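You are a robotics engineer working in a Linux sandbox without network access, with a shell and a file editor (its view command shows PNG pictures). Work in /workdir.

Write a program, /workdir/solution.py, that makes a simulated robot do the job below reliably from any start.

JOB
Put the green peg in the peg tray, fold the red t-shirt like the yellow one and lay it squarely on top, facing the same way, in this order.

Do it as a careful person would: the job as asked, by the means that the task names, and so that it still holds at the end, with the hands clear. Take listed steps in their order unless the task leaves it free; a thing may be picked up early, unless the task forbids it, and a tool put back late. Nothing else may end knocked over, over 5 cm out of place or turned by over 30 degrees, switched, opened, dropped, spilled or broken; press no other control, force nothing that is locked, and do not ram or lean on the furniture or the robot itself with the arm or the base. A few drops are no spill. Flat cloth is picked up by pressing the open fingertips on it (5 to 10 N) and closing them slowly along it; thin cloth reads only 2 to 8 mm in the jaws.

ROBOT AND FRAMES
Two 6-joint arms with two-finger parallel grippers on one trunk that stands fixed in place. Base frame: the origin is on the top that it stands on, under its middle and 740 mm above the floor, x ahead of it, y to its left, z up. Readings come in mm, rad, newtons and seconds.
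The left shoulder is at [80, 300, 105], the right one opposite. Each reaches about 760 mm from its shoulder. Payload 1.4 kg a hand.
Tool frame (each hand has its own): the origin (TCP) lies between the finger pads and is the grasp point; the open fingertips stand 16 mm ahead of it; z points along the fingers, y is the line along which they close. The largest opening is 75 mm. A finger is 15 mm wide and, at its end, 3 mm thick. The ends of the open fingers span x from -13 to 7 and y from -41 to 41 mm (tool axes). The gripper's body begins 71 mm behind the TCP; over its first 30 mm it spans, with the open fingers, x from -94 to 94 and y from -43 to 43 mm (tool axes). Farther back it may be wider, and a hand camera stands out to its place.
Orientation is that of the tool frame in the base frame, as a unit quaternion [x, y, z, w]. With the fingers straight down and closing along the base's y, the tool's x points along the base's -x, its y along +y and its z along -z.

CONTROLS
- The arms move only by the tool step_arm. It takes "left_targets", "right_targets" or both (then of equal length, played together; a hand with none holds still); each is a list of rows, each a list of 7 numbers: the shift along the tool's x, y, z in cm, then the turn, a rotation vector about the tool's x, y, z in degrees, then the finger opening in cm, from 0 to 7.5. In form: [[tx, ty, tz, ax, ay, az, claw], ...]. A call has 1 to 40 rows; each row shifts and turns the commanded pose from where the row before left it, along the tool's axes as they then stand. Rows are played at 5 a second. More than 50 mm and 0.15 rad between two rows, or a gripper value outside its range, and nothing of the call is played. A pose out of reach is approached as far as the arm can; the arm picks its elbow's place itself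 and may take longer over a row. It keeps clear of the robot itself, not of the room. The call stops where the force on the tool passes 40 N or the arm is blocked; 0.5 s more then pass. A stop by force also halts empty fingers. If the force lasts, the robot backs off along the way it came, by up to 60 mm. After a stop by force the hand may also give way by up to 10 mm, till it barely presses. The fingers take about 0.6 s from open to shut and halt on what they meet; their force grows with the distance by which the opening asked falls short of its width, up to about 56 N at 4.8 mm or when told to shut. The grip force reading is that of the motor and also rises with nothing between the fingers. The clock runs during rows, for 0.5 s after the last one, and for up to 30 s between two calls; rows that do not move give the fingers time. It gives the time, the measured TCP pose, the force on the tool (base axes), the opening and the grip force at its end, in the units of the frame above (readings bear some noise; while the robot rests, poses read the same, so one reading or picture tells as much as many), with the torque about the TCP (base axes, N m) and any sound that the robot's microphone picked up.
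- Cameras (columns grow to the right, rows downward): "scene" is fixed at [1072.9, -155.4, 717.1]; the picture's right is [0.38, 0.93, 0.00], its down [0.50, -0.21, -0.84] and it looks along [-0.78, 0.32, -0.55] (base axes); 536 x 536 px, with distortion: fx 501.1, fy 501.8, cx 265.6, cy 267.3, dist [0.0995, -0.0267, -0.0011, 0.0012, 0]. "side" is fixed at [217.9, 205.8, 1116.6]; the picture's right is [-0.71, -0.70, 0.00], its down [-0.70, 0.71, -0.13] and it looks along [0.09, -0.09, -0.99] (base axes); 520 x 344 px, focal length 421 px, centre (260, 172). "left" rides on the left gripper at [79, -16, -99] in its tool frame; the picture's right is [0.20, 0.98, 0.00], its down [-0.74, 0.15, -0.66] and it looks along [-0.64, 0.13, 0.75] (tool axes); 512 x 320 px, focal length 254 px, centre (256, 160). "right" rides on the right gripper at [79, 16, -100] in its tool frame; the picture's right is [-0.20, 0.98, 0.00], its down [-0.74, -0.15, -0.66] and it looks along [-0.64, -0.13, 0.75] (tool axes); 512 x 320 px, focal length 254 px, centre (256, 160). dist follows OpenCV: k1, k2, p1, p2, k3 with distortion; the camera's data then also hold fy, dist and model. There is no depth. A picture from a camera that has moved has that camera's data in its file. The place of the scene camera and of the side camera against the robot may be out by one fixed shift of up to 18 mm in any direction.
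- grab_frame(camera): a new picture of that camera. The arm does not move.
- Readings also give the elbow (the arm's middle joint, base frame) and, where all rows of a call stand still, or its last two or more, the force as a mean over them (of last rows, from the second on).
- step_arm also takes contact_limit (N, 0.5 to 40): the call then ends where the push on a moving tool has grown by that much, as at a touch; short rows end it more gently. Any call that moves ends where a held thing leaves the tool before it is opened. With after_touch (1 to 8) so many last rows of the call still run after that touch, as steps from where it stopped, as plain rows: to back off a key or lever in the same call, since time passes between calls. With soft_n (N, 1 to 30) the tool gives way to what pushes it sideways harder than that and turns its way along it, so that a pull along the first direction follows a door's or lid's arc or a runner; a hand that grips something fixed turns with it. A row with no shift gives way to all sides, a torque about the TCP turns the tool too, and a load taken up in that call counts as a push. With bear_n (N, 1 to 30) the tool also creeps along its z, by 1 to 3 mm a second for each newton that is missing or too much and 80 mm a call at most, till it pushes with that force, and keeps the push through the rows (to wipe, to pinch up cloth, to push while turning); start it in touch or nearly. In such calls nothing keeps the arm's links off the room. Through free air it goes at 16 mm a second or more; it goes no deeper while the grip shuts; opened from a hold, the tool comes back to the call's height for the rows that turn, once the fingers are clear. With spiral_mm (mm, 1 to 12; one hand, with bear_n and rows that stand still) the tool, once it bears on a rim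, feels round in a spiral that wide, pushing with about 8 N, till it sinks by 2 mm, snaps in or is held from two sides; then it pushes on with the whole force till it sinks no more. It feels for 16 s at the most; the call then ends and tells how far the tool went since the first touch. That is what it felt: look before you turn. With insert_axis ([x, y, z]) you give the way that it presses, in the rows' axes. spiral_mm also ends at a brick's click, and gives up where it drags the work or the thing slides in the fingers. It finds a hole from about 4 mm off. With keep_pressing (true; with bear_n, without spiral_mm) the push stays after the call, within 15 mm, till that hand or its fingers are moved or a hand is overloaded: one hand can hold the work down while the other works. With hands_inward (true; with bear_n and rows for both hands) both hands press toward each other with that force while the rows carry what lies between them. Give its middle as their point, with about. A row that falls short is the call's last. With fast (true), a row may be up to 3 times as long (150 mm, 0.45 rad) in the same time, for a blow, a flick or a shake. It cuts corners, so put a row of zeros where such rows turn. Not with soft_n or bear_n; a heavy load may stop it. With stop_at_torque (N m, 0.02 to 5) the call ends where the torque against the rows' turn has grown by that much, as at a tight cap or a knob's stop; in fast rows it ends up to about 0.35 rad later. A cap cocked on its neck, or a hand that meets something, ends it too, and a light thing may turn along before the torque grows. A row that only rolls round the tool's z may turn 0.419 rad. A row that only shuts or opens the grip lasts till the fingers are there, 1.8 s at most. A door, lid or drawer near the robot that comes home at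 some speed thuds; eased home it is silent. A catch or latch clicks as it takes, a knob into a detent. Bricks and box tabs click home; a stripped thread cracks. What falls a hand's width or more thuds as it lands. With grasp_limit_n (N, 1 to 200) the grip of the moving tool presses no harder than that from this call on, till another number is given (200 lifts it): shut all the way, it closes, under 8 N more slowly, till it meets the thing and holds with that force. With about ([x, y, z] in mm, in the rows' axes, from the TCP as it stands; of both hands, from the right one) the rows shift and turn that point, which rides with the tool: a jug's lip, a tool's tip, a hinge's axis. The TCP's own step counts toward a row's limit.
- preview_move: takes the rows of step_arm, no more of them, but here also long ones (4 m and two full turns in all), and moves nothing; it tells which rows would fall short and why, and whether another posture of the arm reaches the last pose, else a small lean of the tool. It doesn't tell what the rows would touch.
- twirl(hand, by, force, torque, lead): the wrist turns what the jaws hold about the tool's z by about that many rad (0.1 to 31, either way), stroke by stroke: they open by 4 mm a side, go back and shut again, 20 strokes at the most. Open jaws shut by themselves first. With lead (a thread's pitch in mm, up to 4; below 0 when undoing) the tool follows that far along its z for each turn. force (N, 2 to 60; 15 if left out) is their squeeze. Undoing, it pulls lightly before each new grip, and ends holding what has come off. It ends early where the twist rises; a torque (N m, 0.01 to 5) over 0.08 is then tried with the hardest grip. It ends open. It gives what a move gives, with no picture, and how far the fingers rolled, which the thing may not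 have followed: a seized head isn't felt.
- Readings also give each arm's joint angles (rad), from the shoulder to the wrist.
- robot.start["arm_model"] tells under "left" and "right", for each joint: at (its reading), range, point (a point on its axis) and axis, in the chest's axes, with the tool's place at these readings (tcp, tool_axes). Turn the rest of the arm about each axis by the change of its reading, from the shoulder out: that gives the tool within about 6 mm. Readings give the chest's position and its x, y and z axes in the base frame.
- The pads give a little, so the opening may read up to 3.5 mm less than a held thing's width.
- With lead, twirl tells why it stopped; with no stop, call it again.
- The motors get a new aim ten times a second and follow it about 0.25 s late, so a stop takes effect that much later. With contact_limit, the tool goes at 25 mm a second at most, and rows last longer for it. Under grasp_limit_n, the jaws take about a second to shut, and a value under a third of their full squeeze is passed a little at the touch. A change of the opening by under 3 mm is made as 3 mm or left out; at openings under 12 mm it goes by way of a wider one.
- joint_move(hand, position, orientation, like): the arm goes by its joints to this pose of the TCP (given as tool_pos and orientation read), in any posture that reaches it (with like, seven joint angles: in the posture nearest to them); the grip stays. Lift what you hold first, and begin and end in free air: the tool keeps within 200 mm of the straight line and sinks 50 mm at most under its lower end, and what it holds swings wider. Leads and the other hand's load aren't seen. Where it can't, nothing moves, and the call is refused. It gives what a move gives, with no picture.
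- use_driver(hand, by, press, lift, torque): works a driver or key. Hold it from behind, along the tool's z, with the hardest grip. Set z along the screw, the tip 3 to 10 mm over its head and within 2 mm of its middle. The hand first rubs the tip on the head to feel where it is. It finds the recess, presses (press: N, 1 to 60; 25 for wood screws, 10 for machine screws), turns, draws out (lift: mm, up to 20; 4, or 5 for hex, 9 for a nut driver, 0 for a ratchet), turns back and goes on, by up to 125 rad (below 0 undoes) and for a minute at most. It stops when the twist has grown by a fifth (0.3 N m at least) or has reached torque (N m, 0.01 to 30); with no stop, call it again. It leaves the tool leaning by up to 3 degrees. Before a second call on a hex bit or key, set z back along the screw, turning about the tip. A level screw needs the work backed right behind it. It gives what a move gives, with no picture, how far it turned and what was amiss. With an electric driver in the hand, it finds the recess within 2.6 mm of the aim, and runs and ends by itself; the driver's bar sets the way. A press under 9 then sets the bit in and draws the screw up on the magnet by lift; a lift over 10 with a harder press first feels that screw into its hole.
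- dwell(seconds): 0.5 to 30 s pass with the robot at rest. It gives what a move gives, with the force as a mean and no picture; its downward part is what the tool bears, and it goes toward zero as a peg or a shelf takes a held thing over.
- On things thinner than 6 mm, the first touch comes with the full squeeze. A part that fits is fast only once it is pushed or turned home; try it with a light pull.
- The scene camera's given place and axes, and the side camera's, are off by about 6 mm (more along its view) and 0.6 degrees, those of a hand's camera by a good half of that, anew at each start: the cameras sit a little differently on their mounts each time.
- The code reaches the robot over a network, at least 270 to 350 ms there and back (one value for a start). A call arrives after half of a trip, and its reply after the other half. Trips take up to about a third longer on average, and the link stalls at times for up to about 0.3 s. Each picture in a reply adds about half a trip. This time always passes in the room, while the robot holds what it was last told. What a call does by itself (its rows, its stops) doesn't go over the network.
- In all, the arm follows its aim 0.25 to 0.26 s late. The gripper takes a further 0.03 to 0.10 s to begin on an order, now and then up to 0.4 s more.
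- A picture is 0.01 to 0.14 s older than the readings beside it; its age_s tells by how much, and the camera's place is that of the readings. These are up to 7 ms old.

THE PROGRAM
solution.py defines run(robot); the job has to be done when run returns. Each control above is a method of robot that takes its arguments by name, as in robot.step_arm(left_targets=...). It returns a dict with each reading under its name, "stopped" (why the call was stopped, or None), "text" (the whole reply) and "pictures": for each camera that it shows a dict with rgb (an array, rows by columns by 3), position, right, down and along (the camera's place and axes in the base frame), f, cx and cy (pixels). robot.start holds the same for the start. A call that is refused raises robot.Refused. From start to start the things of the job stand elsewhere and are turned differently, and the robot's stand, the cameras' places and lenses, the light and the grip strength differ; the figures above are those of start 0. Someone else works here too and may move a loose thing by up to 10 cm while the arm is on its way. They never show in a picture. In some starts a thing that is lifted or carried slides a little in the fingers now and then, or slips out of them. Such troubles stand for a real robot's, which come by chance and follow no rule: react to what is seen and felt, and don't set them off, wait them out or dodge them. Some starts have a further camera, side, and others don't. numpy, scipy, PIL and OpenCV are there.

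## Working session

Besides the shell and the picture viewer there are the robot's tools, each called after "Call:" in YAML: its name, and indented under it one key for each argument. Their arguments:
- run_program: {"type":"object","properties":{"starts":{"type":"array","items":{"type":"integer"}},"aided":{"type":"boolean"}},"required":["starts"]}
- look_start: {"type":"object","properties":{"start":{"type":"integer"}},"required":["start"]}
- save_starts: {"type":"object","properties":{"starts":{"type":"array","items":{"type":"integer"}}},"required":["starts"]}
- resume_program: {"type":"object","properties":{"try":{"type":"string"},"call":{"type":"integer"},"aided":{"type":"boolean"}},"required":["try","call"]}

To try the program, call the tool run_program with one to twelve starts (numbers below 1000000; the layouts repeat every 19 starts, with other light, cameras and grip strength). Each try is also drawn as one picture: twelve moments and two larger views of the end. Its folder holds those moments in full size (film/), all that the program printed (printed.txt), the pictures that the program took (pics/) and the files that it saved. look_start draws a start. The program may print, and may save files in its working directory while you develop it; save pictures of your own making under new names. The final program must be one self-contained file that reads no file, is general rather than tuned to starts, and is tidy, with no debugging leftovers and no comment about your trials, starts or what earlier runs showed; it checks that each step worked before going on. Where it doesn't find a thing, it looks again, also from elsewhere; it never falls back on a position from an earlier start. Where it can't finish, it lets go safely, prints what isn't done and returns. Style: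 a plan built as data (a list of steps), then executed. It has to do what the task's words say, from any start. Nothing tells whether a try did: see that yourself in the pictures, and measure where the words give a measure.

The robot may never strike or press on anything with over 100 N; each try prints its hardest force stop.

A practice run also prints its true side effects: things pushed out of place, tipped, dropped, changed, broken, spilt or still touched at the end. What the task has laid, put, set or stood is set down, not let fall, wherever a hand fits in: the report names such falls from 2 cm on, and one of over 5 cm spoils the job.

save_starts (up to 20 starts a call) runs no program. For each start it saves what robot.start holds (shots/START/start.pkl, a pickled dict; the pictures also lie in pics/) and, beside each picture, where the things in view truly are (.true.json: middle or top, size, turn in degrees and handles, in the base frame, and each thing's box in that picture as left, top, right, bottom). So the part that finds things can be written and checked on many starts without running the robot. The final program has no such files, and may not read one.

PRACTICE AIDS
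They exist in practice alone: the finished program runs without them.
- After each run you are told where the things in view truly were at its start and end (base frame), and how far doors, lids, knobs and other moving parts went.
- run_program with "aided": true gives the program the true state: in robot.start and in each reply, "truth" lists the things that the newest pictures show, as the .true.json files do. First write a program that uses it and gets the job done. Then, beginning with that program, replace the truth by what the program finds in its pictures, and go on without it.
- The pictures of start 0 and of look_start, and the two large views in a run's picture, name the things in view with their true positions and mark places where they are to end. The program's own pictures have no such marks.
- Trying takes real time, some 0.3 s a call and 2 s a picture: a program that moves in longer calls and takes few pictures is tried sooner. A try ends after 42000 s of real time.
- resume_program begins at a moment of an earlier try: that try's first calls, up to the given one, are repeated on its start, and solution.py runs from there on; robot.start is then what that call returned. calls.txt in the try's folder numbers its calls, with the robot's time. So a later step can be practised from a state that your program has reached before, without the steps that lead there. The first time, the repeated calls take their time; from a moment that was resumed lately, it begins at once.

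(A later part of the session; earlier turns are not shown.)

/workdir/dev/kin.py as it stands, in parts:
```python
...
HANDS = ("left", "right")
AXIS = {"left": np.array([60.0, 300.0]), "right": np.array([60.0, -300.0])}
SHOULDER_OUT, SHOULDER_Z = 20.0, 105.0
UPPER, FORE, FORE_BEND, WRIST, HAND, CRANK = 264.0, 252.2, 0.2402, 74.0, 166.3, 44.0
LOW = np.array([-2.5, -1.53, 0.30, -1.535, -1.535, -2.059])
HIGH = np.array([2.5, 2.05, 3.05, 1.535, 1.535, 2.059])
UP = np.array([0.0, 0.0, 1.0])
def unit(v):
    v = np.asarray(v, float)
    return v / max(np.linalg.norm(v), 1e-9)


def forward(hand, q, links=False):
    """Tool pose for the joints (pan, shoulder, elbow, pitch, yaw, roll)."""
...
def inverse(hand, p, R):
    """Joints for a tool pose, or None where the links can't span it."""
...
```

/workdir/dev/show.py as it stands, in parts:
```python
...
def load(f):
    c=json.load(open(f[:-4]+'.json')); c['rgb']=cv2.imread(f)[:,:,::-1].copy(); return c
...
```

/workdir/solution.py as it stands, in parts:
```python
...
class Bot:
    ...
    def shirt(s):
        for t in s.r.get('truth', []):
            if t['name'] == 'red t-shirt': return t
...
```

```bash
cd /workdir; cat > dev/base.py <<'E'
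import itertools, time, builtins, pickle
def print(*a):
    with open('log.txt','a') as f: builtins.print(*a,file=f)
PEGS=[(252,-82),(206,-194),(263,-172),(315,-24),(235,-58),(181,-95),(191,-144),(225,153),(117,15),(317,-69),(196,-209),(171,18),(165,81),(273,-64),(156,-32),(247,-120),(233,-151),(59,-107),(191,6)]
def layout(robot):
    p=[t for t in robot.start['truth'] if t['name']=='green peg'][0]['centre']
    return int(np.argmin([math.hypot(p[0]-a,p[1]-b) for a,b in PEGS]))
np.set_printoptions(precision=1, suppress=True, linewidth=200)
U = unit([1, 1, 0]); V = unit([-1, 1, 0])
T = lambda u, v, z: u * U + v * V + z * UP
uvz = lambda p: np.array([np.dot(p, U), np.dot(p, V), p[2]])
def az(a): return np.array([math.cos(a), math.sin(a), 0])
def margin(hand, p, R):
    q = inverse(hand, p, R)
    return -9.0 if q is None else float(min((q - LOW).min(), (HIGH - q).min()))

HAND_BALLS = np.array([[79, 0, -99, 24], [30, 0, -120, 18], [-44, 0, -105, 50], [-70, 0, -88, 40], [-20, 0, -45, 28], [-44, 0, -166, 45]], float)
RADII = np.concatenate([HAND_BALLS[:, 3], [40, 48, 40, 42, 45, 55, 45]])

def chain(hand, Q):
    """Batched forward kinematics: TCP, axes and spheres for joint rows Q."""
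    Q = np.atleast_2d(Q); zero = np.zeros(len(Q)); col = lambda a: a[:, None]
    out = np.stack([np.cos(Q[:, 0]), np.sin(Q[:, 0]), zero], 1)
    side = np.stack([-out[:, 1], out[:, 0], zero], 1)
    ray = lambda a: col(np.sin(a)) * out + col(np.cos(a)) * UP
    shoulder = np.append(AXIS[hand], SHOULDER_Z) + SHOULDER_OUT * out
    elbow = shoulder + UPPER * ray(Q[:, 1])
    wrist = elbow + FORE * ray(Q[:, 1] + Q[:, 2] - FORE_BEND)
    pitch = Q[:, 1] + Q[:, 2] + Q[:, 3]
    link, x0 = ray(pitch), ray(pitch + math.pi / 2)
    knuckle = wrist + WRIST * link
    c, s = col(np.cos(Q[:, 4])), col(np.sin(Q[:, 4]))
    z, y0 = c * link + s * side, c * side - s * link
    c, s = col(np.cos(Q[:, 5])), col(np.sin(Q[:, 5]))
    x, y = c * x0 + s * y0, c * y0 - s * x0
    p = knuckle + HAND * z + CRANK * x
    R = np.stack([x, y, z], 2)
    balls = np.concatenate([p[:, None] + np.einsum("nij,kj->nki", R, HAND_BALLS[:, :3]),
                            np.stack([knuckle - 55 * x0, wrist, wrist - 35 * x0, (2 * wrist + elbow) / 3, (wrist + 2 * elbow) / 3, elbow, (elbow + shoulder) / 2], 1)], 1)
    return p, R, balls

def arm_for(hand, p, W):
    sp, cp, sy, cy, sr, cr = (f(W[:, k]) for k in range(3) for f in (np.sin, np.cos))
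    along = WRIST + HAND * cy - CRANK * sr * sy
    side = HAND * sy + CRANK * sr * cy
    d = p[:2] - AXIS[hand]; far = max(math.hypot(*d), 1.0)
    turn = np.arcsin(np.clip(side / far, -0.99, 0.99))
    r = far * np.cos(turn) - SHOULDER_OUT - along * sp - CRANK * cr * cp
    h = p[2] - SHOULDER_Z - along * cp + CRANK * cr * sp
    span = np.hypot(r, h)
    c = np.clip((span ** 2 - UPPER ** 2 - FORE ** 2) / (2 * UPPER * FORE), -0.999, 0.98)
    bend = np.arccos(c)
    lift = np.arctan2(r, h) - np.arctan2(FORE * np.sin(bend), UPPER + FORE * c)
    return np.stack([math.atan2(d[1], d[0]) - turn, lift, bend + FORE_BEND, W[:, 0] - lift - bend - FORE_BEND, W[:, 1], W[:, 2]], 1), span

BOXES = []   # centre, axes (2x2), half sizes, top
def posture(goals, start, others=None, keep=0.25, iters=30):
    hands = list(goals); w0 = np.concatenate([[start[h][1:4].sum(), *start[h][4:]] for h in hands]); n = len(w0)
    fixed = [chain(h, q)[2] for h, q in (others or {}).items()]
    def res(W):
        out = [keep * (W - w0)]; B = list(fixed)
        for i, h in enumerate(hands):
            q, span = arm_for(h, goals[h][0], W[:, 3 * i:3 * i + 3]); p, R, balls = chain(h, q); B.append(balls)
            out.append(0.6 * np.maximum(0, span - 500)[:, None])
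            out += [w * (R[:, :, k] - d) for k, d, w in goals[h][1]]
            out.append(60 * np.maximum(0, np.maximum(LOW + 0.1 - q, q - HIGH + 0.1)))
            out.append(0.3 * np.maximum(0, RADII - balls[:, :, 2] + 5))
            out.append(0.3 * np.maximum(0, RADII + 55 - np.linalg.norm(balls[:, :, :2], axis=2)))
            out.append(0.3 * np.maximum(0, RADII[:6] + 80 - np.linalg.norm(balls[:, :6, :2] - AXIS[h], axis=2)))
            out.append(0.3 * np.maximum(0, RADII[:9] + 70 - np.linalg.norm(balls[:, :9, :2] - AXIS[h] * [1, -1], axis=2)))
            for c, ax, half, top in BOXES:
                e = np.maximum(0, np.abs((balls[:, :9, :2] - c) @ ax) - half)
                d = np.sqrt((e ** 2).sum(2) + np.maximum(0, balls[:, :9, 2] - top) ** 2)
                out.append(0.3 * np.maximum(0, RADII[:9] + 5 - d))
        if len(B) == 2:
            d = np.linalg.norm(B[0][:, :, None] - B[1][:, None], axis=3) - RADII[:, None] - RADII
            out.append(0.15 * np.maximum(0, 35 - d).reshape(len(W), -1))
        return np.concatenate(out, 1)
    w = w0.copy(); E = np.vstack([np.zeros(n), 1e-5 * np.eye(n)]); A = np.array([1, .5, .25, .1, .03])[:, None]
    for it in range(iters):
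        r = res(w + E); J = (r[1:] - r[0]) / 1e-5
        step = -np.linalg.solve(J @ J.T + 0.3 * np.eye(n), J @ r[0])
        W = w + A * step * min(1, 0.5 / (np.abs(step).max() + 1e-9))
        c = (res(W) ** 2).sum(1); k = c.argmin(); c0 = r[0] @ r[0]
        if c[k] < c0: w = W[k]
        if c[k] > c0 - 1e-3: break
    return {h: arm_for(h, goals[h][0], w[None, 3 * i:3 * i + 3])[0][0] for i, h in enumerate(hands)}, float((res(w[None])[0, n:] ** 2).sum())

def best_posture(goals, others=None):
    start = {}
    for h, goal in goals.items():
        seeds = arm_for(h, goal[0], np.array([[2.9 - max(0, goal[0][2] - 100) / 250, 0, r] for r in (-1.4, 0, 1.4)]))[0]
        start[h] = min((posture({h: goal}, {h: q}, others, keep=0.02) for q in seeds), key=lambda a: a[1])[0][h]
    return posture(goals, start, others, keep=0.02)

def timed(qs, step=47.0, turn=0.142):
    hands = list(qs[-1]); t = np.linspace(0, len(qs) - 1, 16 * (len(qs) - 1) + 1)
    dense = {h: np.stack([np.interp(t, np.arange(len(qs)), [q[h][j] for q in qs]) for j in range(6)], 1) for h in hands}
    cost = np.zeros(len(t) - 1)
    for h in hands:
        p, R, _ = chain(h, dense[h])
        ang = np.arccos(np.clip((np.einsum("nij,nij->n", R[1:], R[:-1]) - 1) / 2, -1, 1))
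        cost = np.maximum(cost, np.maximum(np.linalg.norm(np.diff(p, axis=0), axis=1) / step, ang / turn))
    s = np.concatenate([[0], np.cumsum(cost + 1e-6)]); at = np.linspace(0, s[-1], math.ceil(s[-1]) + 1)[1:]
    return {h: list(zip(*chain(h, np.stack([np.interp(at, s, dense[h][:, j]) for j in range(6)], 1))[:2])) for h in hands}

def clearance(q):
    if len(q) < 2: return 999
    a, b = (chain(h, q[h])[2][0] for h in HANDS)
    return (np.linalg.norm(a[:, None] - b, axis=2) - RADII[:, None] - RADII).min()

def track(q, keys, others=None):
    qs = [{h: q[h] for h in keys[0]}]
    for g in keys:
        nq, c = posture(g, qs[-1], others); qs.append(nq)
        e = max(np.linalg.norm(chain(h, nq[h])[0][0] - g[h][0]) for h in g)
        if e > 3 or clearance(nq) < 12: print('   track: short by', round(e), 'clear', round(clearance(nq)), {h: uvz(g[h][0]) for h in g})
    return qs

def shifted(q, d):
    g = {}
    for h in q:
        p, R = forward(h, q[h]); g[h] = (p + (d[h] if isinstance(d, dict) else d), [(1, R[:, 1], 4.0), (2, R[:, 2], 4.0)])
    return g

def cat(*parts):
    return {h: sum((p[h] for p in parts), []) for h in parts[0]}

class Bot:
    def __init__(s, robot):
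        s.robot = robot; s.r = robot.start; s.t0 = time.time()
        s.cmd = {h: s.meas(h) for h in HANDS}
        s.claw = {h: s.r[h + "_opening"] for h in HANDS}
        s.truth = {}; s.note(s.r); s.npic = 0
    def note(s, r):
        for t in r.get('truth', []):
            if 'centre' in t: s.truth[t['name']] = t
    def meas(s, h):
        return np.array(s.r[h + "_tool_pos"], float), Rot.from_quat(s.r[h + "_orientation"]).as_matrix()
    def q(s, hands=HANDS): return {h: inverse(h, *s.cmd[h]) for h in hands}
    def others(s, hands): return s.q([h for h in HANDS if h not in hands])
    def err(s, h): return s.meas(h)[0] - s.cmd[h][0]
    def rows(s, qs, claw=None, step=47.0):
        return {h: [(p, R, s.claw[h] if claw is None else claw) for p, R in v] for h, v in timed(qs, step).items()}
    def still(s, q, claw, n=1):
        return {h: [(*forward(h, q[h]), claw)] * n for h in q}
    def go(s, qs, claw, tag, step=47.0, **kw):
        return s.play(s.rows(qs, claw, step), tag, **kw)
    def play(s, paths, tag='', **kw):
        n = max(len(v) for v in paths.values())
        paths = {h: v + [v[-1]] * (n - len(v)) for h, v in paths.items()}
        for k in range(0, n, 40):
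            args = {}
            for h, path in paths.items():
                p, R = s.cmd[h]; rows = []
                for p1, R1, c in path[k:k + 40]:
                    rows.append([*(R.T @ (p1 - p) / 10), *np.degrees(Rot.from_matrix(R.T @ R1).as_rotvec()), min(7.5, max(0, c / 10))])
                    p, R = p1, R1; s.claw[h] = c
                args[h + "_targets"] = np.array(rows).tolist(); s.cmd[h] = (p, R)
            s.r = s.robot.step_arm(**args, **kw)
            extra = [l for l in s.r['text'].split('\n') if l and not l.startswith(('left_', 'right_', 'chest', 'clock', 'left joints', 'right joints'))]
            print(f"[{s.r['clock']:.1f}s real {time.time()-s.t0:.0f}] {tag} rows {len(rows)}", s.r['stopped'] or '', extra or '')
            for h in paths:
                p, R = s.meas(h)
                print('    ', h, 'at', uvz(p), 'err', uvz(p - s.cmd[h][0]), np.degrees(Rot.from_matrix(R @ s.cmd[h][1].T).as_rotvec()), 'tilt', round(math.degrees(math.acos(min(1, -R[2, 2])))), 'open', s.r[h + '_opening'], 'F', s.r[h + '_wrist_force'], s.r[h+'_finger_force'])
                with open('joints.txt', 'a') as f:
                    builtins.print(h, tag.replace(' ', '_'), *np.round(inverse(h, *s.cmd[h]), 4), *np.round(inverse(h, *paths[h][max(0, min(k + 40, n) - 3)][:2]), 4), *s.r[h + '_joint angles'], file=f)
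            if s.r['stopped'] or any('out of reach' in e for e in extra):
                for h in paths: s.cmd[h] = s.meas(h)
                return False
            if 'bear_n' in kw:
                for h in paths: s.cmd[h] = s.meas(h)
        return True
    def snap(s, tag, *cams):
        out = {}
        for c in cams:
            r = s.robot.grab_frame(camera=c); out[c] = r['pictures'][c]; s.note(r)
        t = s.truth.get('red t-shirt')
        print('   SNAP', tag, cams)
        if t: print('   truth', [uvz(p).round().astype(int).tolist() for p in t['own_corners']], 'neck', uvz(t['neck']).round(), 'open', t['lies_open'], 'top', t['top_z'], 'corners', [uvz(p).round().astype(int).tolist() for p in t['corners']])
        with open('snaps.txt', 'a') as f: builtins.print(repr((tag, cams, s.truth)), file=f)
        return out
    def park(s):
        q = s.q(); up = track(q, [shifted(q, {h: UP * max(1, 130 - s.cmd[h][0][2]) for h in HANDS})])
        s.go(up + [PARK], 60, 'park')
    def travel(s, q, claw, tag):
        """to posture q by way of a higher one"""
        now = s.q(list(q)); o = s.others(q)
        a = track(now, [shifted(now, {h: UP * max(1, 130 - s.cmd[h][0][2]) for h in q})], o)
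        b = track(q, [shifted(q, {h: UP * max(1, 130 - forward(h, q[h])[0][2]) for h in q})], o)
        return s.go(a + b[::-1], claw, tag)

PARK = {'left': np.array([1.15, -0.35, 1.7, 1.0, 0, 0]), 'right': np.array([-0.6, -0.35, 1.7, 1.0, 0, 0])}
E
cat > dev/e4.py <<'E'
def choose(b, pts, closes, plan=None, wz=2.0):
    """the posture for a pinch, of the two ways round for each hand the one that also suits the carry"""
    best = None; o = b.others(pts)
    for sg in itertools.product((1, -1), repeat=len(pts)):
        g = {h: (pts[h], [(1, s * closes[h], 10.0), (2, -UP, wz)]) for h, s in zip(pts, sg)}
        q, c = best_posture(g, o)
        c += 0.1 * sum(q[h][5] ** 2 for h in q)
        if plan and (best is None or c < best[0]):
            k = q; keys = plan(q)
            for key in keys:
                k, e = posture(key, k, o); c += 2 * e / len(keys)
        if best is None or c < best[0]: best = (c, q)
    print('   pinch cost', round(best[0], 1), 'clear', round(clearance(best[1])), {h: np.round(v * 57.3) for h, v in best[1].items()})
    return best[1]

def pinch(b, pts, closes, opening, plan, tag, hover=30, depth=18):
    pts = {h: p * [1, 1, 0] + 17 * UP for h, p in pts.items()}
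    q = choose(b, pts, closes, plan); o = b.others(q)
    over = track(q, [shifted(q, hover * UP)], o)[-1]
    b.travel(over, opening, tag + ' over')
    for attempt in range(3):
        fix = {h: -b.err(h) * [1, 1, 0] * 0.7 for h in q}
        down = track(over, [shifted(q, fix), shifted(q, {h: fix[h] - depth * UP for h in q})], o)
        b.play(cat(b.rows(down, opening, 25), b.still(down[-1], opening), b.still(down[-1], 0)), tag + ' pinch')
        if all(b.r[h + '_opening'] > 0.6 for h in q): return q
        b.play(cat(b.still(down[-1], opening), b.rows([b.q(list(q)), over], opening)), tag + ' again'); depth += 6
    return q

def keyed(q, pts, turn=0.0, wz=1.5, w=1.0):
    Rz = Rot.from_rotvec([0, 0, turn]).as_matrix(); out = {}
    for h in pts:
        R = Rz @ forward(h, q[h])[1]
        out[h] = (pts[h], [(0, R[:, 0], w), (1, R[:, 1], w), (2, -UP, wz)])
    return out

def heading(q):
    d = forward('left', q['left'])[0] - forward('right', q['right'])[0]
    return math.atan2(d[1], d[0])

def lay(b, qs, tag, opening=45, step=47.0, away=None):
    o = b.others(qs[-1]); up = track(qs[-1], [shifted(qs[-1], away or 50 * UP), shifted(qs[-1], 110 * UP)], o)
    b.play(cat(b.rows(qs, 0, step), b.still(qs[-1], 0), b.still(qs[-1], opening), b.rows(up, opening)), tag)

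def peg(b):
    t = b.truth['green peg']; tray = b.truth['peg tray']; blue = np.array(b.truth['blue peg']['centre'])
    a = math.radians(t['yaw']); p = np.array(t['centre']) * [1, 1, 0] + 21 * UP
    n = az(math.radians(tray['yaw'] + 90)); c = np.array(tray['centre']) * [1, 1, 0]
    goal = c - 11 * n * np.sign((blue - c) @ n)
    b.park(); b.snap('0', 'scene', 'side')
    q = choose(b, {'left': p}, {'left': az(a + math.pi / 2)})
    over = track(q, [shifted(q, 40 * UP)])[-1]
    b.travel(over, 45, 'peg over'); b.snap('peg', 'left', 'scene', 'side')
    down = track(over, [shifted(q, -b.err('left') * [.7, .7, 0])])
    b.play(cat(b.rows(down, 45, 20), b.still(down[-1], 45), b.still(down[-1], 0)), 'peg grip', grasp_limit_n=25)
    q = choose(b, {'left': goal + 28 * UP}, {'left': n})
    over = track(q, [shifted(q, 45 * UP)])[-1]
    b.travel(over, 0, 'tray over'); b.snap('tray', 'left', 'scene', 'side')
    down = track(over, [shifted(q, -b.err('left') * [.7, .7, 0])])
    b.play(cat(b.rows(down, 0, 20), b.still(down[-1], 0), b.still(down[-1], 27), b.rows(down[::-1], 27, 25)), 'peg down', grasp_limit_n=200)

def stage_a(b, mode, cl, u0):
    t = b.truth['red t-shirt']; oc = np.array(t['own_corners']); c = np.array(t['centre']) * [1, 1, 0]
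    A = unit((oc[3] - oc[2]) * [1, 1, 0]); B = np.cross(UP, A); aa = math.atan2(A[1], A[0])
    H = lambda a, bb: c + a * A + bb * B
    def plan(q):
        a0 = heading(q); m0 = sum(forward(h, q[h])[0] for h in HANDS) / 2
        def key(mid, a, w): return keyed(q, {'left': mid + w / 2 * az(a), 'right': mid - w / 2 * az(a)}, a - a0)
        if mode == 'direct': way = [(400, -230, 400, 70), (370, -225, 290, 70), (290, -220, 180, 70), (190, -215, 70, 70), (90, -212, 30, 70)]
        elif mode == 'curve': way = [(260, -450, 340, 0), (260, -440, 200, 0), (255, -390, 80, 5), (215, -300, 55, 25), (155, -240, 50, 48), (90, -205, 30, 68)]
        elif mode == 'diag': way = [(330, -440, 340, 20), (320, -420, 220, 25), (290, -370, 90, 35), (220, -300, 55, 48), (160, -245, 50, 55), (100, -190, 30, 60)]
        way = [(T(u + u0, v, z), math.radians(a + 45)) for u, v, z, a in way]; m1, a1 = way[0]; W = 295
        keys = [key(m0 + 70 * UP, a0, 250)] + [key((m0 + (m1 - m0) * f ** 2) * [1, 1, 0] + UP * (80 + 300 * min(1, 1.25 * f)), a0 + (a1 - a0) * f, 260 + (W - 260) * f) for f in (0.25, 0.5, 0.75)]
        return keys + [key(m, a, W - 2 * k) for k, (m, a) in enumerate(way)]
    q = pinch(b, {'right': H(-136, 35), 'left': H(100, 17)}, {'right': az(aa + cl), 'left': az(aa + 1.57)}, 55, plan, 'A', hover=55)
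    lay(b, track(b.q(), plan(q)), 'A lay', 55)
    b.park(); b.snap('A', 'scene', 'side')

def corners(b):
    t = b.truth['red t-shirt']
    return [np.array(p) for p in t['own_corners']], np.array(t['neck'])

def stage_b(b, along, uh, vf, level):
    oc, neck = corners(b); flat = np.array([1, 1, 0])
    tip, hem = oc[3] * flat, oc[0] * flat
    e = unit(hem - tip); n = np.cross(UP, e)
    ts = unit(neck * flat - tip)
    pts = {'right': tip + 12 * ts, 'left': hem - 22 * e - (20 if along else 10) * n}
    closes = {'right': np.cross(UP, ts), 'left': e if along else n}
    dt, ds = 275, 80
    def plan(q):
        a0 = heading(q); p0 = {h: forward(h, q[h])[0] for h in HANDS}; a1 = math.pi / 4 - math.atan2(ds, dt)
        def key(v, z, dv, dz): return keyed(q, {'left': T(uh - 22, v, z), 'right': T(uh - 22 - dt, v + dv, z + dz)}, a1 - a0)
        rise = 0 if level else ds
        top = key(-440, 320, 0, rise); keys = [keyed(q, {h: p0[h] + 60 * UP for h in HANDS})]
        for f in (0.25, 0.5, 0.75):
            keys.append(keyed(q, {h: (p0[h] + (top[h][0] - p0[h]) * f ** 2) * flat + UP * (70 + (top[h][0][2] - 50) * min(1, 1.25 * f)) for h in HANDS}, (a1 - a0) * f))
        keys += [top, key(-435, 190, 0, rise), key(-400, 80, 35, 60), key(-300, 55, 65, 45), key(vf - 60, 55, 65, 45), key(vf + 45, 60, 58, 55)]
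        keys += [key(vf + 5, 72, 10, 65), key(vf - 35, 55, -45, 45), key(vf - 55, 28, -75, 2)]
        return keys
    q = pinch(b, pts, closes, 45, plan, 'B')
    qs = track(b.q(), plan(q))
    b.go(qs[:6], 0, 'B hang'); b.snap('Bh', 'scene')
    b.go(qs[5:-3], 0, 'B drag'); b.snap('Bd', 'side')
    lay(b, qs[-4:], 'B lay', step=35)
    b.park(); b.snap('B', 'scene', 'side')

def arc(q, ends, height, wz=1.5, n=5, turn=0.0):
    p0 = {h: forward(h, q[h])[0] for h in ends}; keys = []
    for k in range(1, n + 1):
        a = math.pi * k / n; f = (1 - math.cos(a)) / 2
        keys.append(keyed(q, {h: p0[h] + (ends[h] - p0[h]) * f + UP * height[h] * math.sin(a) for h in ends}, turn * f, wz))
    return keys

def stage_c(b, along, vf, width):
    oc, neck = corners(b); hem, tip, neck = uvz(oc[1]), uvz(oc[2]), uvz(neck)
    if tip[2] < -5: tip[1] += tip[2]
    v2 = vf - width + 4
    hp = np.array([hem[0] - 22, max(hem[1] + (20 if along else 10), -372)])
    f = min(0.93, (neck[1] + 370) / (neck[1] - tip[1])); sp = neck[:2] + f * (tip - neck)[:2] + [15, 0]
    ends = {'left': T(hp[0], 2 * v2 - hp[1], 28), 'right': T(sp[0], 2 * v2 - sp[1], 34)}
    plan = lambda q: arc(q, ends, {'left': 0.8 * (v2 - hp[1]), 'right': 0.7 * (v2 - sp[1])})
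    q = pinch(b, {'left': T(*hp, 0), 'right': T(*sp, 0)}, {'left': U if along else V, 'right': U}, 45, plan, 'C')
    lay(b, track(b.q(), plan(q)), 'C lay', step=35)
    b.park(); b.snap('C', 'scene', 'side')

def stage_d(b, along, vf, width, length=222):
    oc, neck = corners(b); uh = (uvz(oc[0])[0] + uvz(oc[1])[0]) / 2; un = uvz(neck)[0]
    inset, back = (22, 12) if along else (12, 22)
    pts = {'left': T(uh - back, vf - inset, 0), 'right': T(uh - back, vf - width + inset, 0)}
    uf = un + length - 8; d = uh - back - uf
    ends = {h: p - 2 * d * U + 40 * UP for h, p in pts.items()}
    plan = lambda q: arc(q, ends, {h: 0.65 * d for h in HANDS}, n=6)
    q = pinch(b, pts, {h: U if along else V for h in HANDS}, 50, plan, 'D')
    lay(b, track(b.q(), plan(q)), 'D lay', step=35)
    b.park(); b.snap('D', 'scene', 'side')

def run(robot):
    b = Bot(robot); L = layout(robot)
    for name, top in (('folded yellow t-shirt', 42), ('peg tray', 30)):
        t = b.truth[name]; a = math.radians(t['yaw'])
        BOXES.append((np.array(t['centre'][:2]), np.array([az(a)[:2], az(a + math.pi / 2)[:2]]).T, np.array(t['size'][:2]) / 2, top))
    k = [0, 2, 3, 4, 5, 6, 7, 8, 9, 11, 12, 14].index(L)
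    mode = ('direct', 'curve', 'diag')[k % 3]; along = k // 3 % 2; level = k // 6
    print('VARIANT', L, mode, 'along', along, 'level', level)
    peg(b)
    stage_a(b, mode, 0.1, 0)
    stage_b(b, along, 455, -85, level)
    stage_c(b, along, -85, 185)
    stage_d(b, along, -85, 185)
E
cat > dev/mk.sh <<'E'
#!/bin/sh
cd /workdir; cat dev/kin.py dev/base.py "$@" > solution.py
E
chmod +x dev/mk.sh; dev/mk.sh dev/e4.py
cat > dev/fake.py <<'E'
"""dry run of solution.py against a kinematic stand-in (no physics)"""
import sys,pickle,json,glob,os,numpy as np,importlib.util,time
from scipy.spatial.transform import Rotation as Rot
def loadsol():
    spec=importlib.util.spec_from_file_location('sol','/workdir/solution.py'); S=importlib.util.module_from_spec(spec); spec.loader.exec_module(S); return S
class Fake:
    class Refused(Exception): pass
    def __init__(s,n):
        s.start=pickle.load(open(f'/workdir/shots/{n}/start.pkl','rb'))
        T={}
        for f in glob.glob(f'/workdir/shots/{n}/pics/*.true.json'):
            for t in json.load(open(f))['things']: T[t['name'],'centre' in t]=t
        s.start['truth']=list(T.values()); s.r=dict(s.start); s.r['text']=''; s.n=0; s.shirt=T['red t-shirt',True]
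    def step_arm(s,**k):
        r=dict(s.r); P={}
        for h in S.HANDS:
            if h+'_targets' in k:
                p=np.array(r[h+'_tool_pos']);R=Rot.from_quat(r[h+'_orientation']).as_matrix(); rows=k[h+'_targets']; assert len(rows)<=40; P[h]=[]
                for row in rows:
                    m=3 if k.get('fast') else 1
                    assert np.linalg.norm(row[:3])<=5*m and np.radians(np.linalg.norm(row[3:6]))<=0.15*m,row
                    p=p+R@np.array(row[:3])*10; R=R@Rot.from_rotvec(np.radians(row[3:6])).as_matrix()
                    if S.margin(h,p,R)<0: S.print('LIMIT',h,p,S.inverse(h,p,R))
                    P[h].append(S.inverse(h,p,R))
                    b=S.chain(h,P[h][-1])[2][0]; c=(np.linalg.norm(b[:,:2],axis=1)-S.RADII).min()
                    if c<40: S.print('POLE',h,p,c)
                r[h+'_tool_pos']=p.tolist(); r[h+'_orientation']=Rot.from_matrix(R).as_quat().tolist(); r[h+'_opening']=max(3,row[6]*10)
        if len(P)==2:
            c=min(S.clearance(dict(zip(P,q))) for q in zip(*P.values()))
            if c<10: S.print('CLOSE',c)
        r['clock']+=0.85+0.2*len(rows); s.r=r; return r
    def grab_frame(s,camera):
        st=sys._getframe(1).f_locals.get('tag'); T=S.T
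        sets={'A':([(438,-143,1),(400,-400,-50),(130,-400,-100),(130,-80,3)],(40,-350,1)),'B':([(455,-150,5),(455,-340,1),(170,-395,-20),(170,-230,5)],(45,-180,1)),'C':([(455,-150,5),(455,-200,5),(170,-130,9),(170,-230,5)],(45,-180,1))}
        if st in sets: s.shirt['own_corners']=[T(*p) for p in sets[st][0]]; s.shirt['neck']=T(*sets[st][1])
        return s.start
    def preview_move(s,**k): return {'text':''}
    def dwell(s,seconds): return s.r
if __name__=='__main__':
    os.makedirs('/tmp/fk',exist_ok=True); os.chdir('/tmp/fk')
    for n in map(int,sys.argv[1:]):
        if os.path.exists('log.txt'): os.remove('log.txt')
        S=loadsol(); t=time.time(); f=Fake(n); S.run(f); print('start',n,'cpu',round(time.time()-t,1),'clock',round(f.r['clock'],1))
        print(''.join(l[:190].rstrip()+'\n' for l in open('log.txt') if not l.startswith(('     ','   truth','   SNAP'))))
E
python3 dev/fake.py 0
```

```text
start 0 cpu 1.3 clock 96.4
VARIANT 0 direct along 0 level 0
[3.1s real 0] park rows 11
   pinch cost 0.1 clear 999 {'left': array([-68.,  45.,  66.,  69.,  -0.,  47.])}
[8.7s real 0] peg over rows 24
[10.6s real 0] peg grip rows 5
   pinch cost 0.0 clear 999 {'left': array([ 32.,  50.,  55.,  75.,   0., -10.])}
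[16.0s real 0] tray over rows 23
[18.2s real 0] peg down rows 7
   pinch cost 4.5 clear 43 {'right': array([44., 30., 91., 59., -0., 33.]), 'left': array([-31.,   6., 124.,  50.,   0.,  53.])}
[22.7s real 0] A over rows 18
[24.6s real 0] A pinch rows 5
[33.4s real 0] A lay rows 40
[34.4s real 0] A lay rows 1
[38.7s real 0] park rows 17
   pinch cost 3.3 clear 83 {'right': array([ 78.,  26.,  98.,  56.,   0., -38.]), 'left': array([-13.,  28.,  94.,  58.,   0., -47.])}
[43.7s real 1] B over rows 21
[45.4s real 1] B pinch rows 4
[52.0s real 1] B hang rows 29
[55.9s real 1] B drag rows 15
[59.3s real 1] B lay rows 13
[64.0s real 1] park rows 19
   pinch cost 0.8 clear 89 {'left': array([-33.,  60.,  43.,  74.,  11., 102.]), 'right': array([19., 25., 99., 56., -0., 64.])}
[70.2s real 1] C over rows 27
[71.9s real 1] C pinch rows 4
[75.6s real 1] C lay rows 14
[81.4s real 1] park rows 25
   pinch cost 2.4 clear 69 {'left': array([ -5.,  21., 105.,  54.,   0., -50.]), 'right': array([45., 60., 44., 41.,  0., -0.])}
[85.9s real 1] D over rows 18
[87.5s real 1] D pinch rows 4
[92.2s real 1] D lay rows 19
[96.4s real 1] park rows 17
```

```bash
cd /workdir; python3 - <<'E'
s=open('dev/e4.py').read()
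s=s.replace("""    b.play(cat(b.rows(qs, 0, step), b.still(qs[-1], 0), b.still(qs[-1], opening), b.rows(up, opening)), tag)""","""    low = track(qs[-1], [shifted(qs[-1], -3 * UP)], o)[-1]
    b.play(cat(b.rows(qs, 0, step), b.still(low, 0), b.still(low, opening), b.rows(up, opening)), tag)""")
s=s.replace("b.still(down[-1], 0), b.still(down[-1], 27)","b.still(down[-1], 27)")
open('dev/e4.py','w').write(s)
E
dev/mk.sh dev/e4.py; python3 dev/fake.py 0 2 3 4 5 6 7 8 9 11 12 14 | grep -v "rows" | cut -c1-150 | grep -v "pinch cost [0-4]\."
```

```text
start 0 cpu 1.4 clock 96.2
VARIANT 0 direct along 0 level 0

start 2 cpu 1.6 clock 100.2
VARIANT 2 curve along 0 level 0

start 3 cpu 1.5 clock 94.4
VARIANT 3 diag along 0 level 0

start 4 cpu 1.5 clock 90.4
VARIANT 4 direct along 1 level 0
   pinch cost 27.6 clear 34 {'left': array([ -3.,   3., 131.,  17., -24.,  35.]), 'right': array([37., 64., 42., 49., 19., 95.])}

start 5 cpu 1.4 clock 90.8
VARIANT 5 curve along 1 level 0
   pinch cost 27.6 clear 34 {'left': array([ -3.,   3., 131.,  18., -23.,  35.]), 'right': array([36., 64., 42., 49., 20., 95.])}

start 6 cpu 1.5 clock 92.0
VARIANT 6 diag along 1 level 0
   pinch cost 27.6 clear 34 {'left': array([ -3.,   3., 131.,  17., -24.,  35.]), 'right': array([37., 64., 42., 49., 19., 95.])}

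start 7 cpu 1.5 clock 92.0
VARIANT 7 direct along 0 level 1
   pinch cost 5.6 clear 60 {'right': array([45., 42., 72., 66., -0., 56.]), 'left': array([-16.,  23., 101.,  55.,   0.,  91.])}

start 8 cpu 1.6 clock 94.8
VARIANT 8 curve along 0 level 1

start 9 cpu 1.5 clock 90.0
VARIANT 9 diag along 0 level 1

start 11 cpu 1.5 clock 97.4
VARIANT 11 direct along 1 level 1
   pinch cost 6.9 clear 62 {'right': array([ 69.,  41.,  73.,  66.,  -0., -93.]), 'left': array([ -6.,  11., 118.,  51.,   0., 107.])}
   pinch cost 27.6 clear 34 {'left': array([ -3.,   3., 131.,  17., -24.,  35.]), 'right': array([37., 64., 42., 49., 19., 95.])}

start 12 cpu 1.5 clock 91.0
VARIANT 12 curve along 1 level 1
   pinch cost 5.9 clear 47 {'right': array([46., 36., 82., 62., -0., 40.]), 'left': array([-23.,   8., 121.,  51.,  -0.,  67.])}
   pinch cost 27.6 clear 34 {'left': array([ -3.,   3., 131.,  17., -24.,  35.]), 'right': array([37., 64., 42., 49., 19., 95.])}

start 14 cpu 1.5 clock 92.0
VARIANT 14 diag along 1 level 1
   pinch cost 27.6 clear 34 {'left': array([ -3.,   3., 131.,  17., -24.,  35.]), 'right': array([37., 64., 42., 49., 19., 95.])}
```

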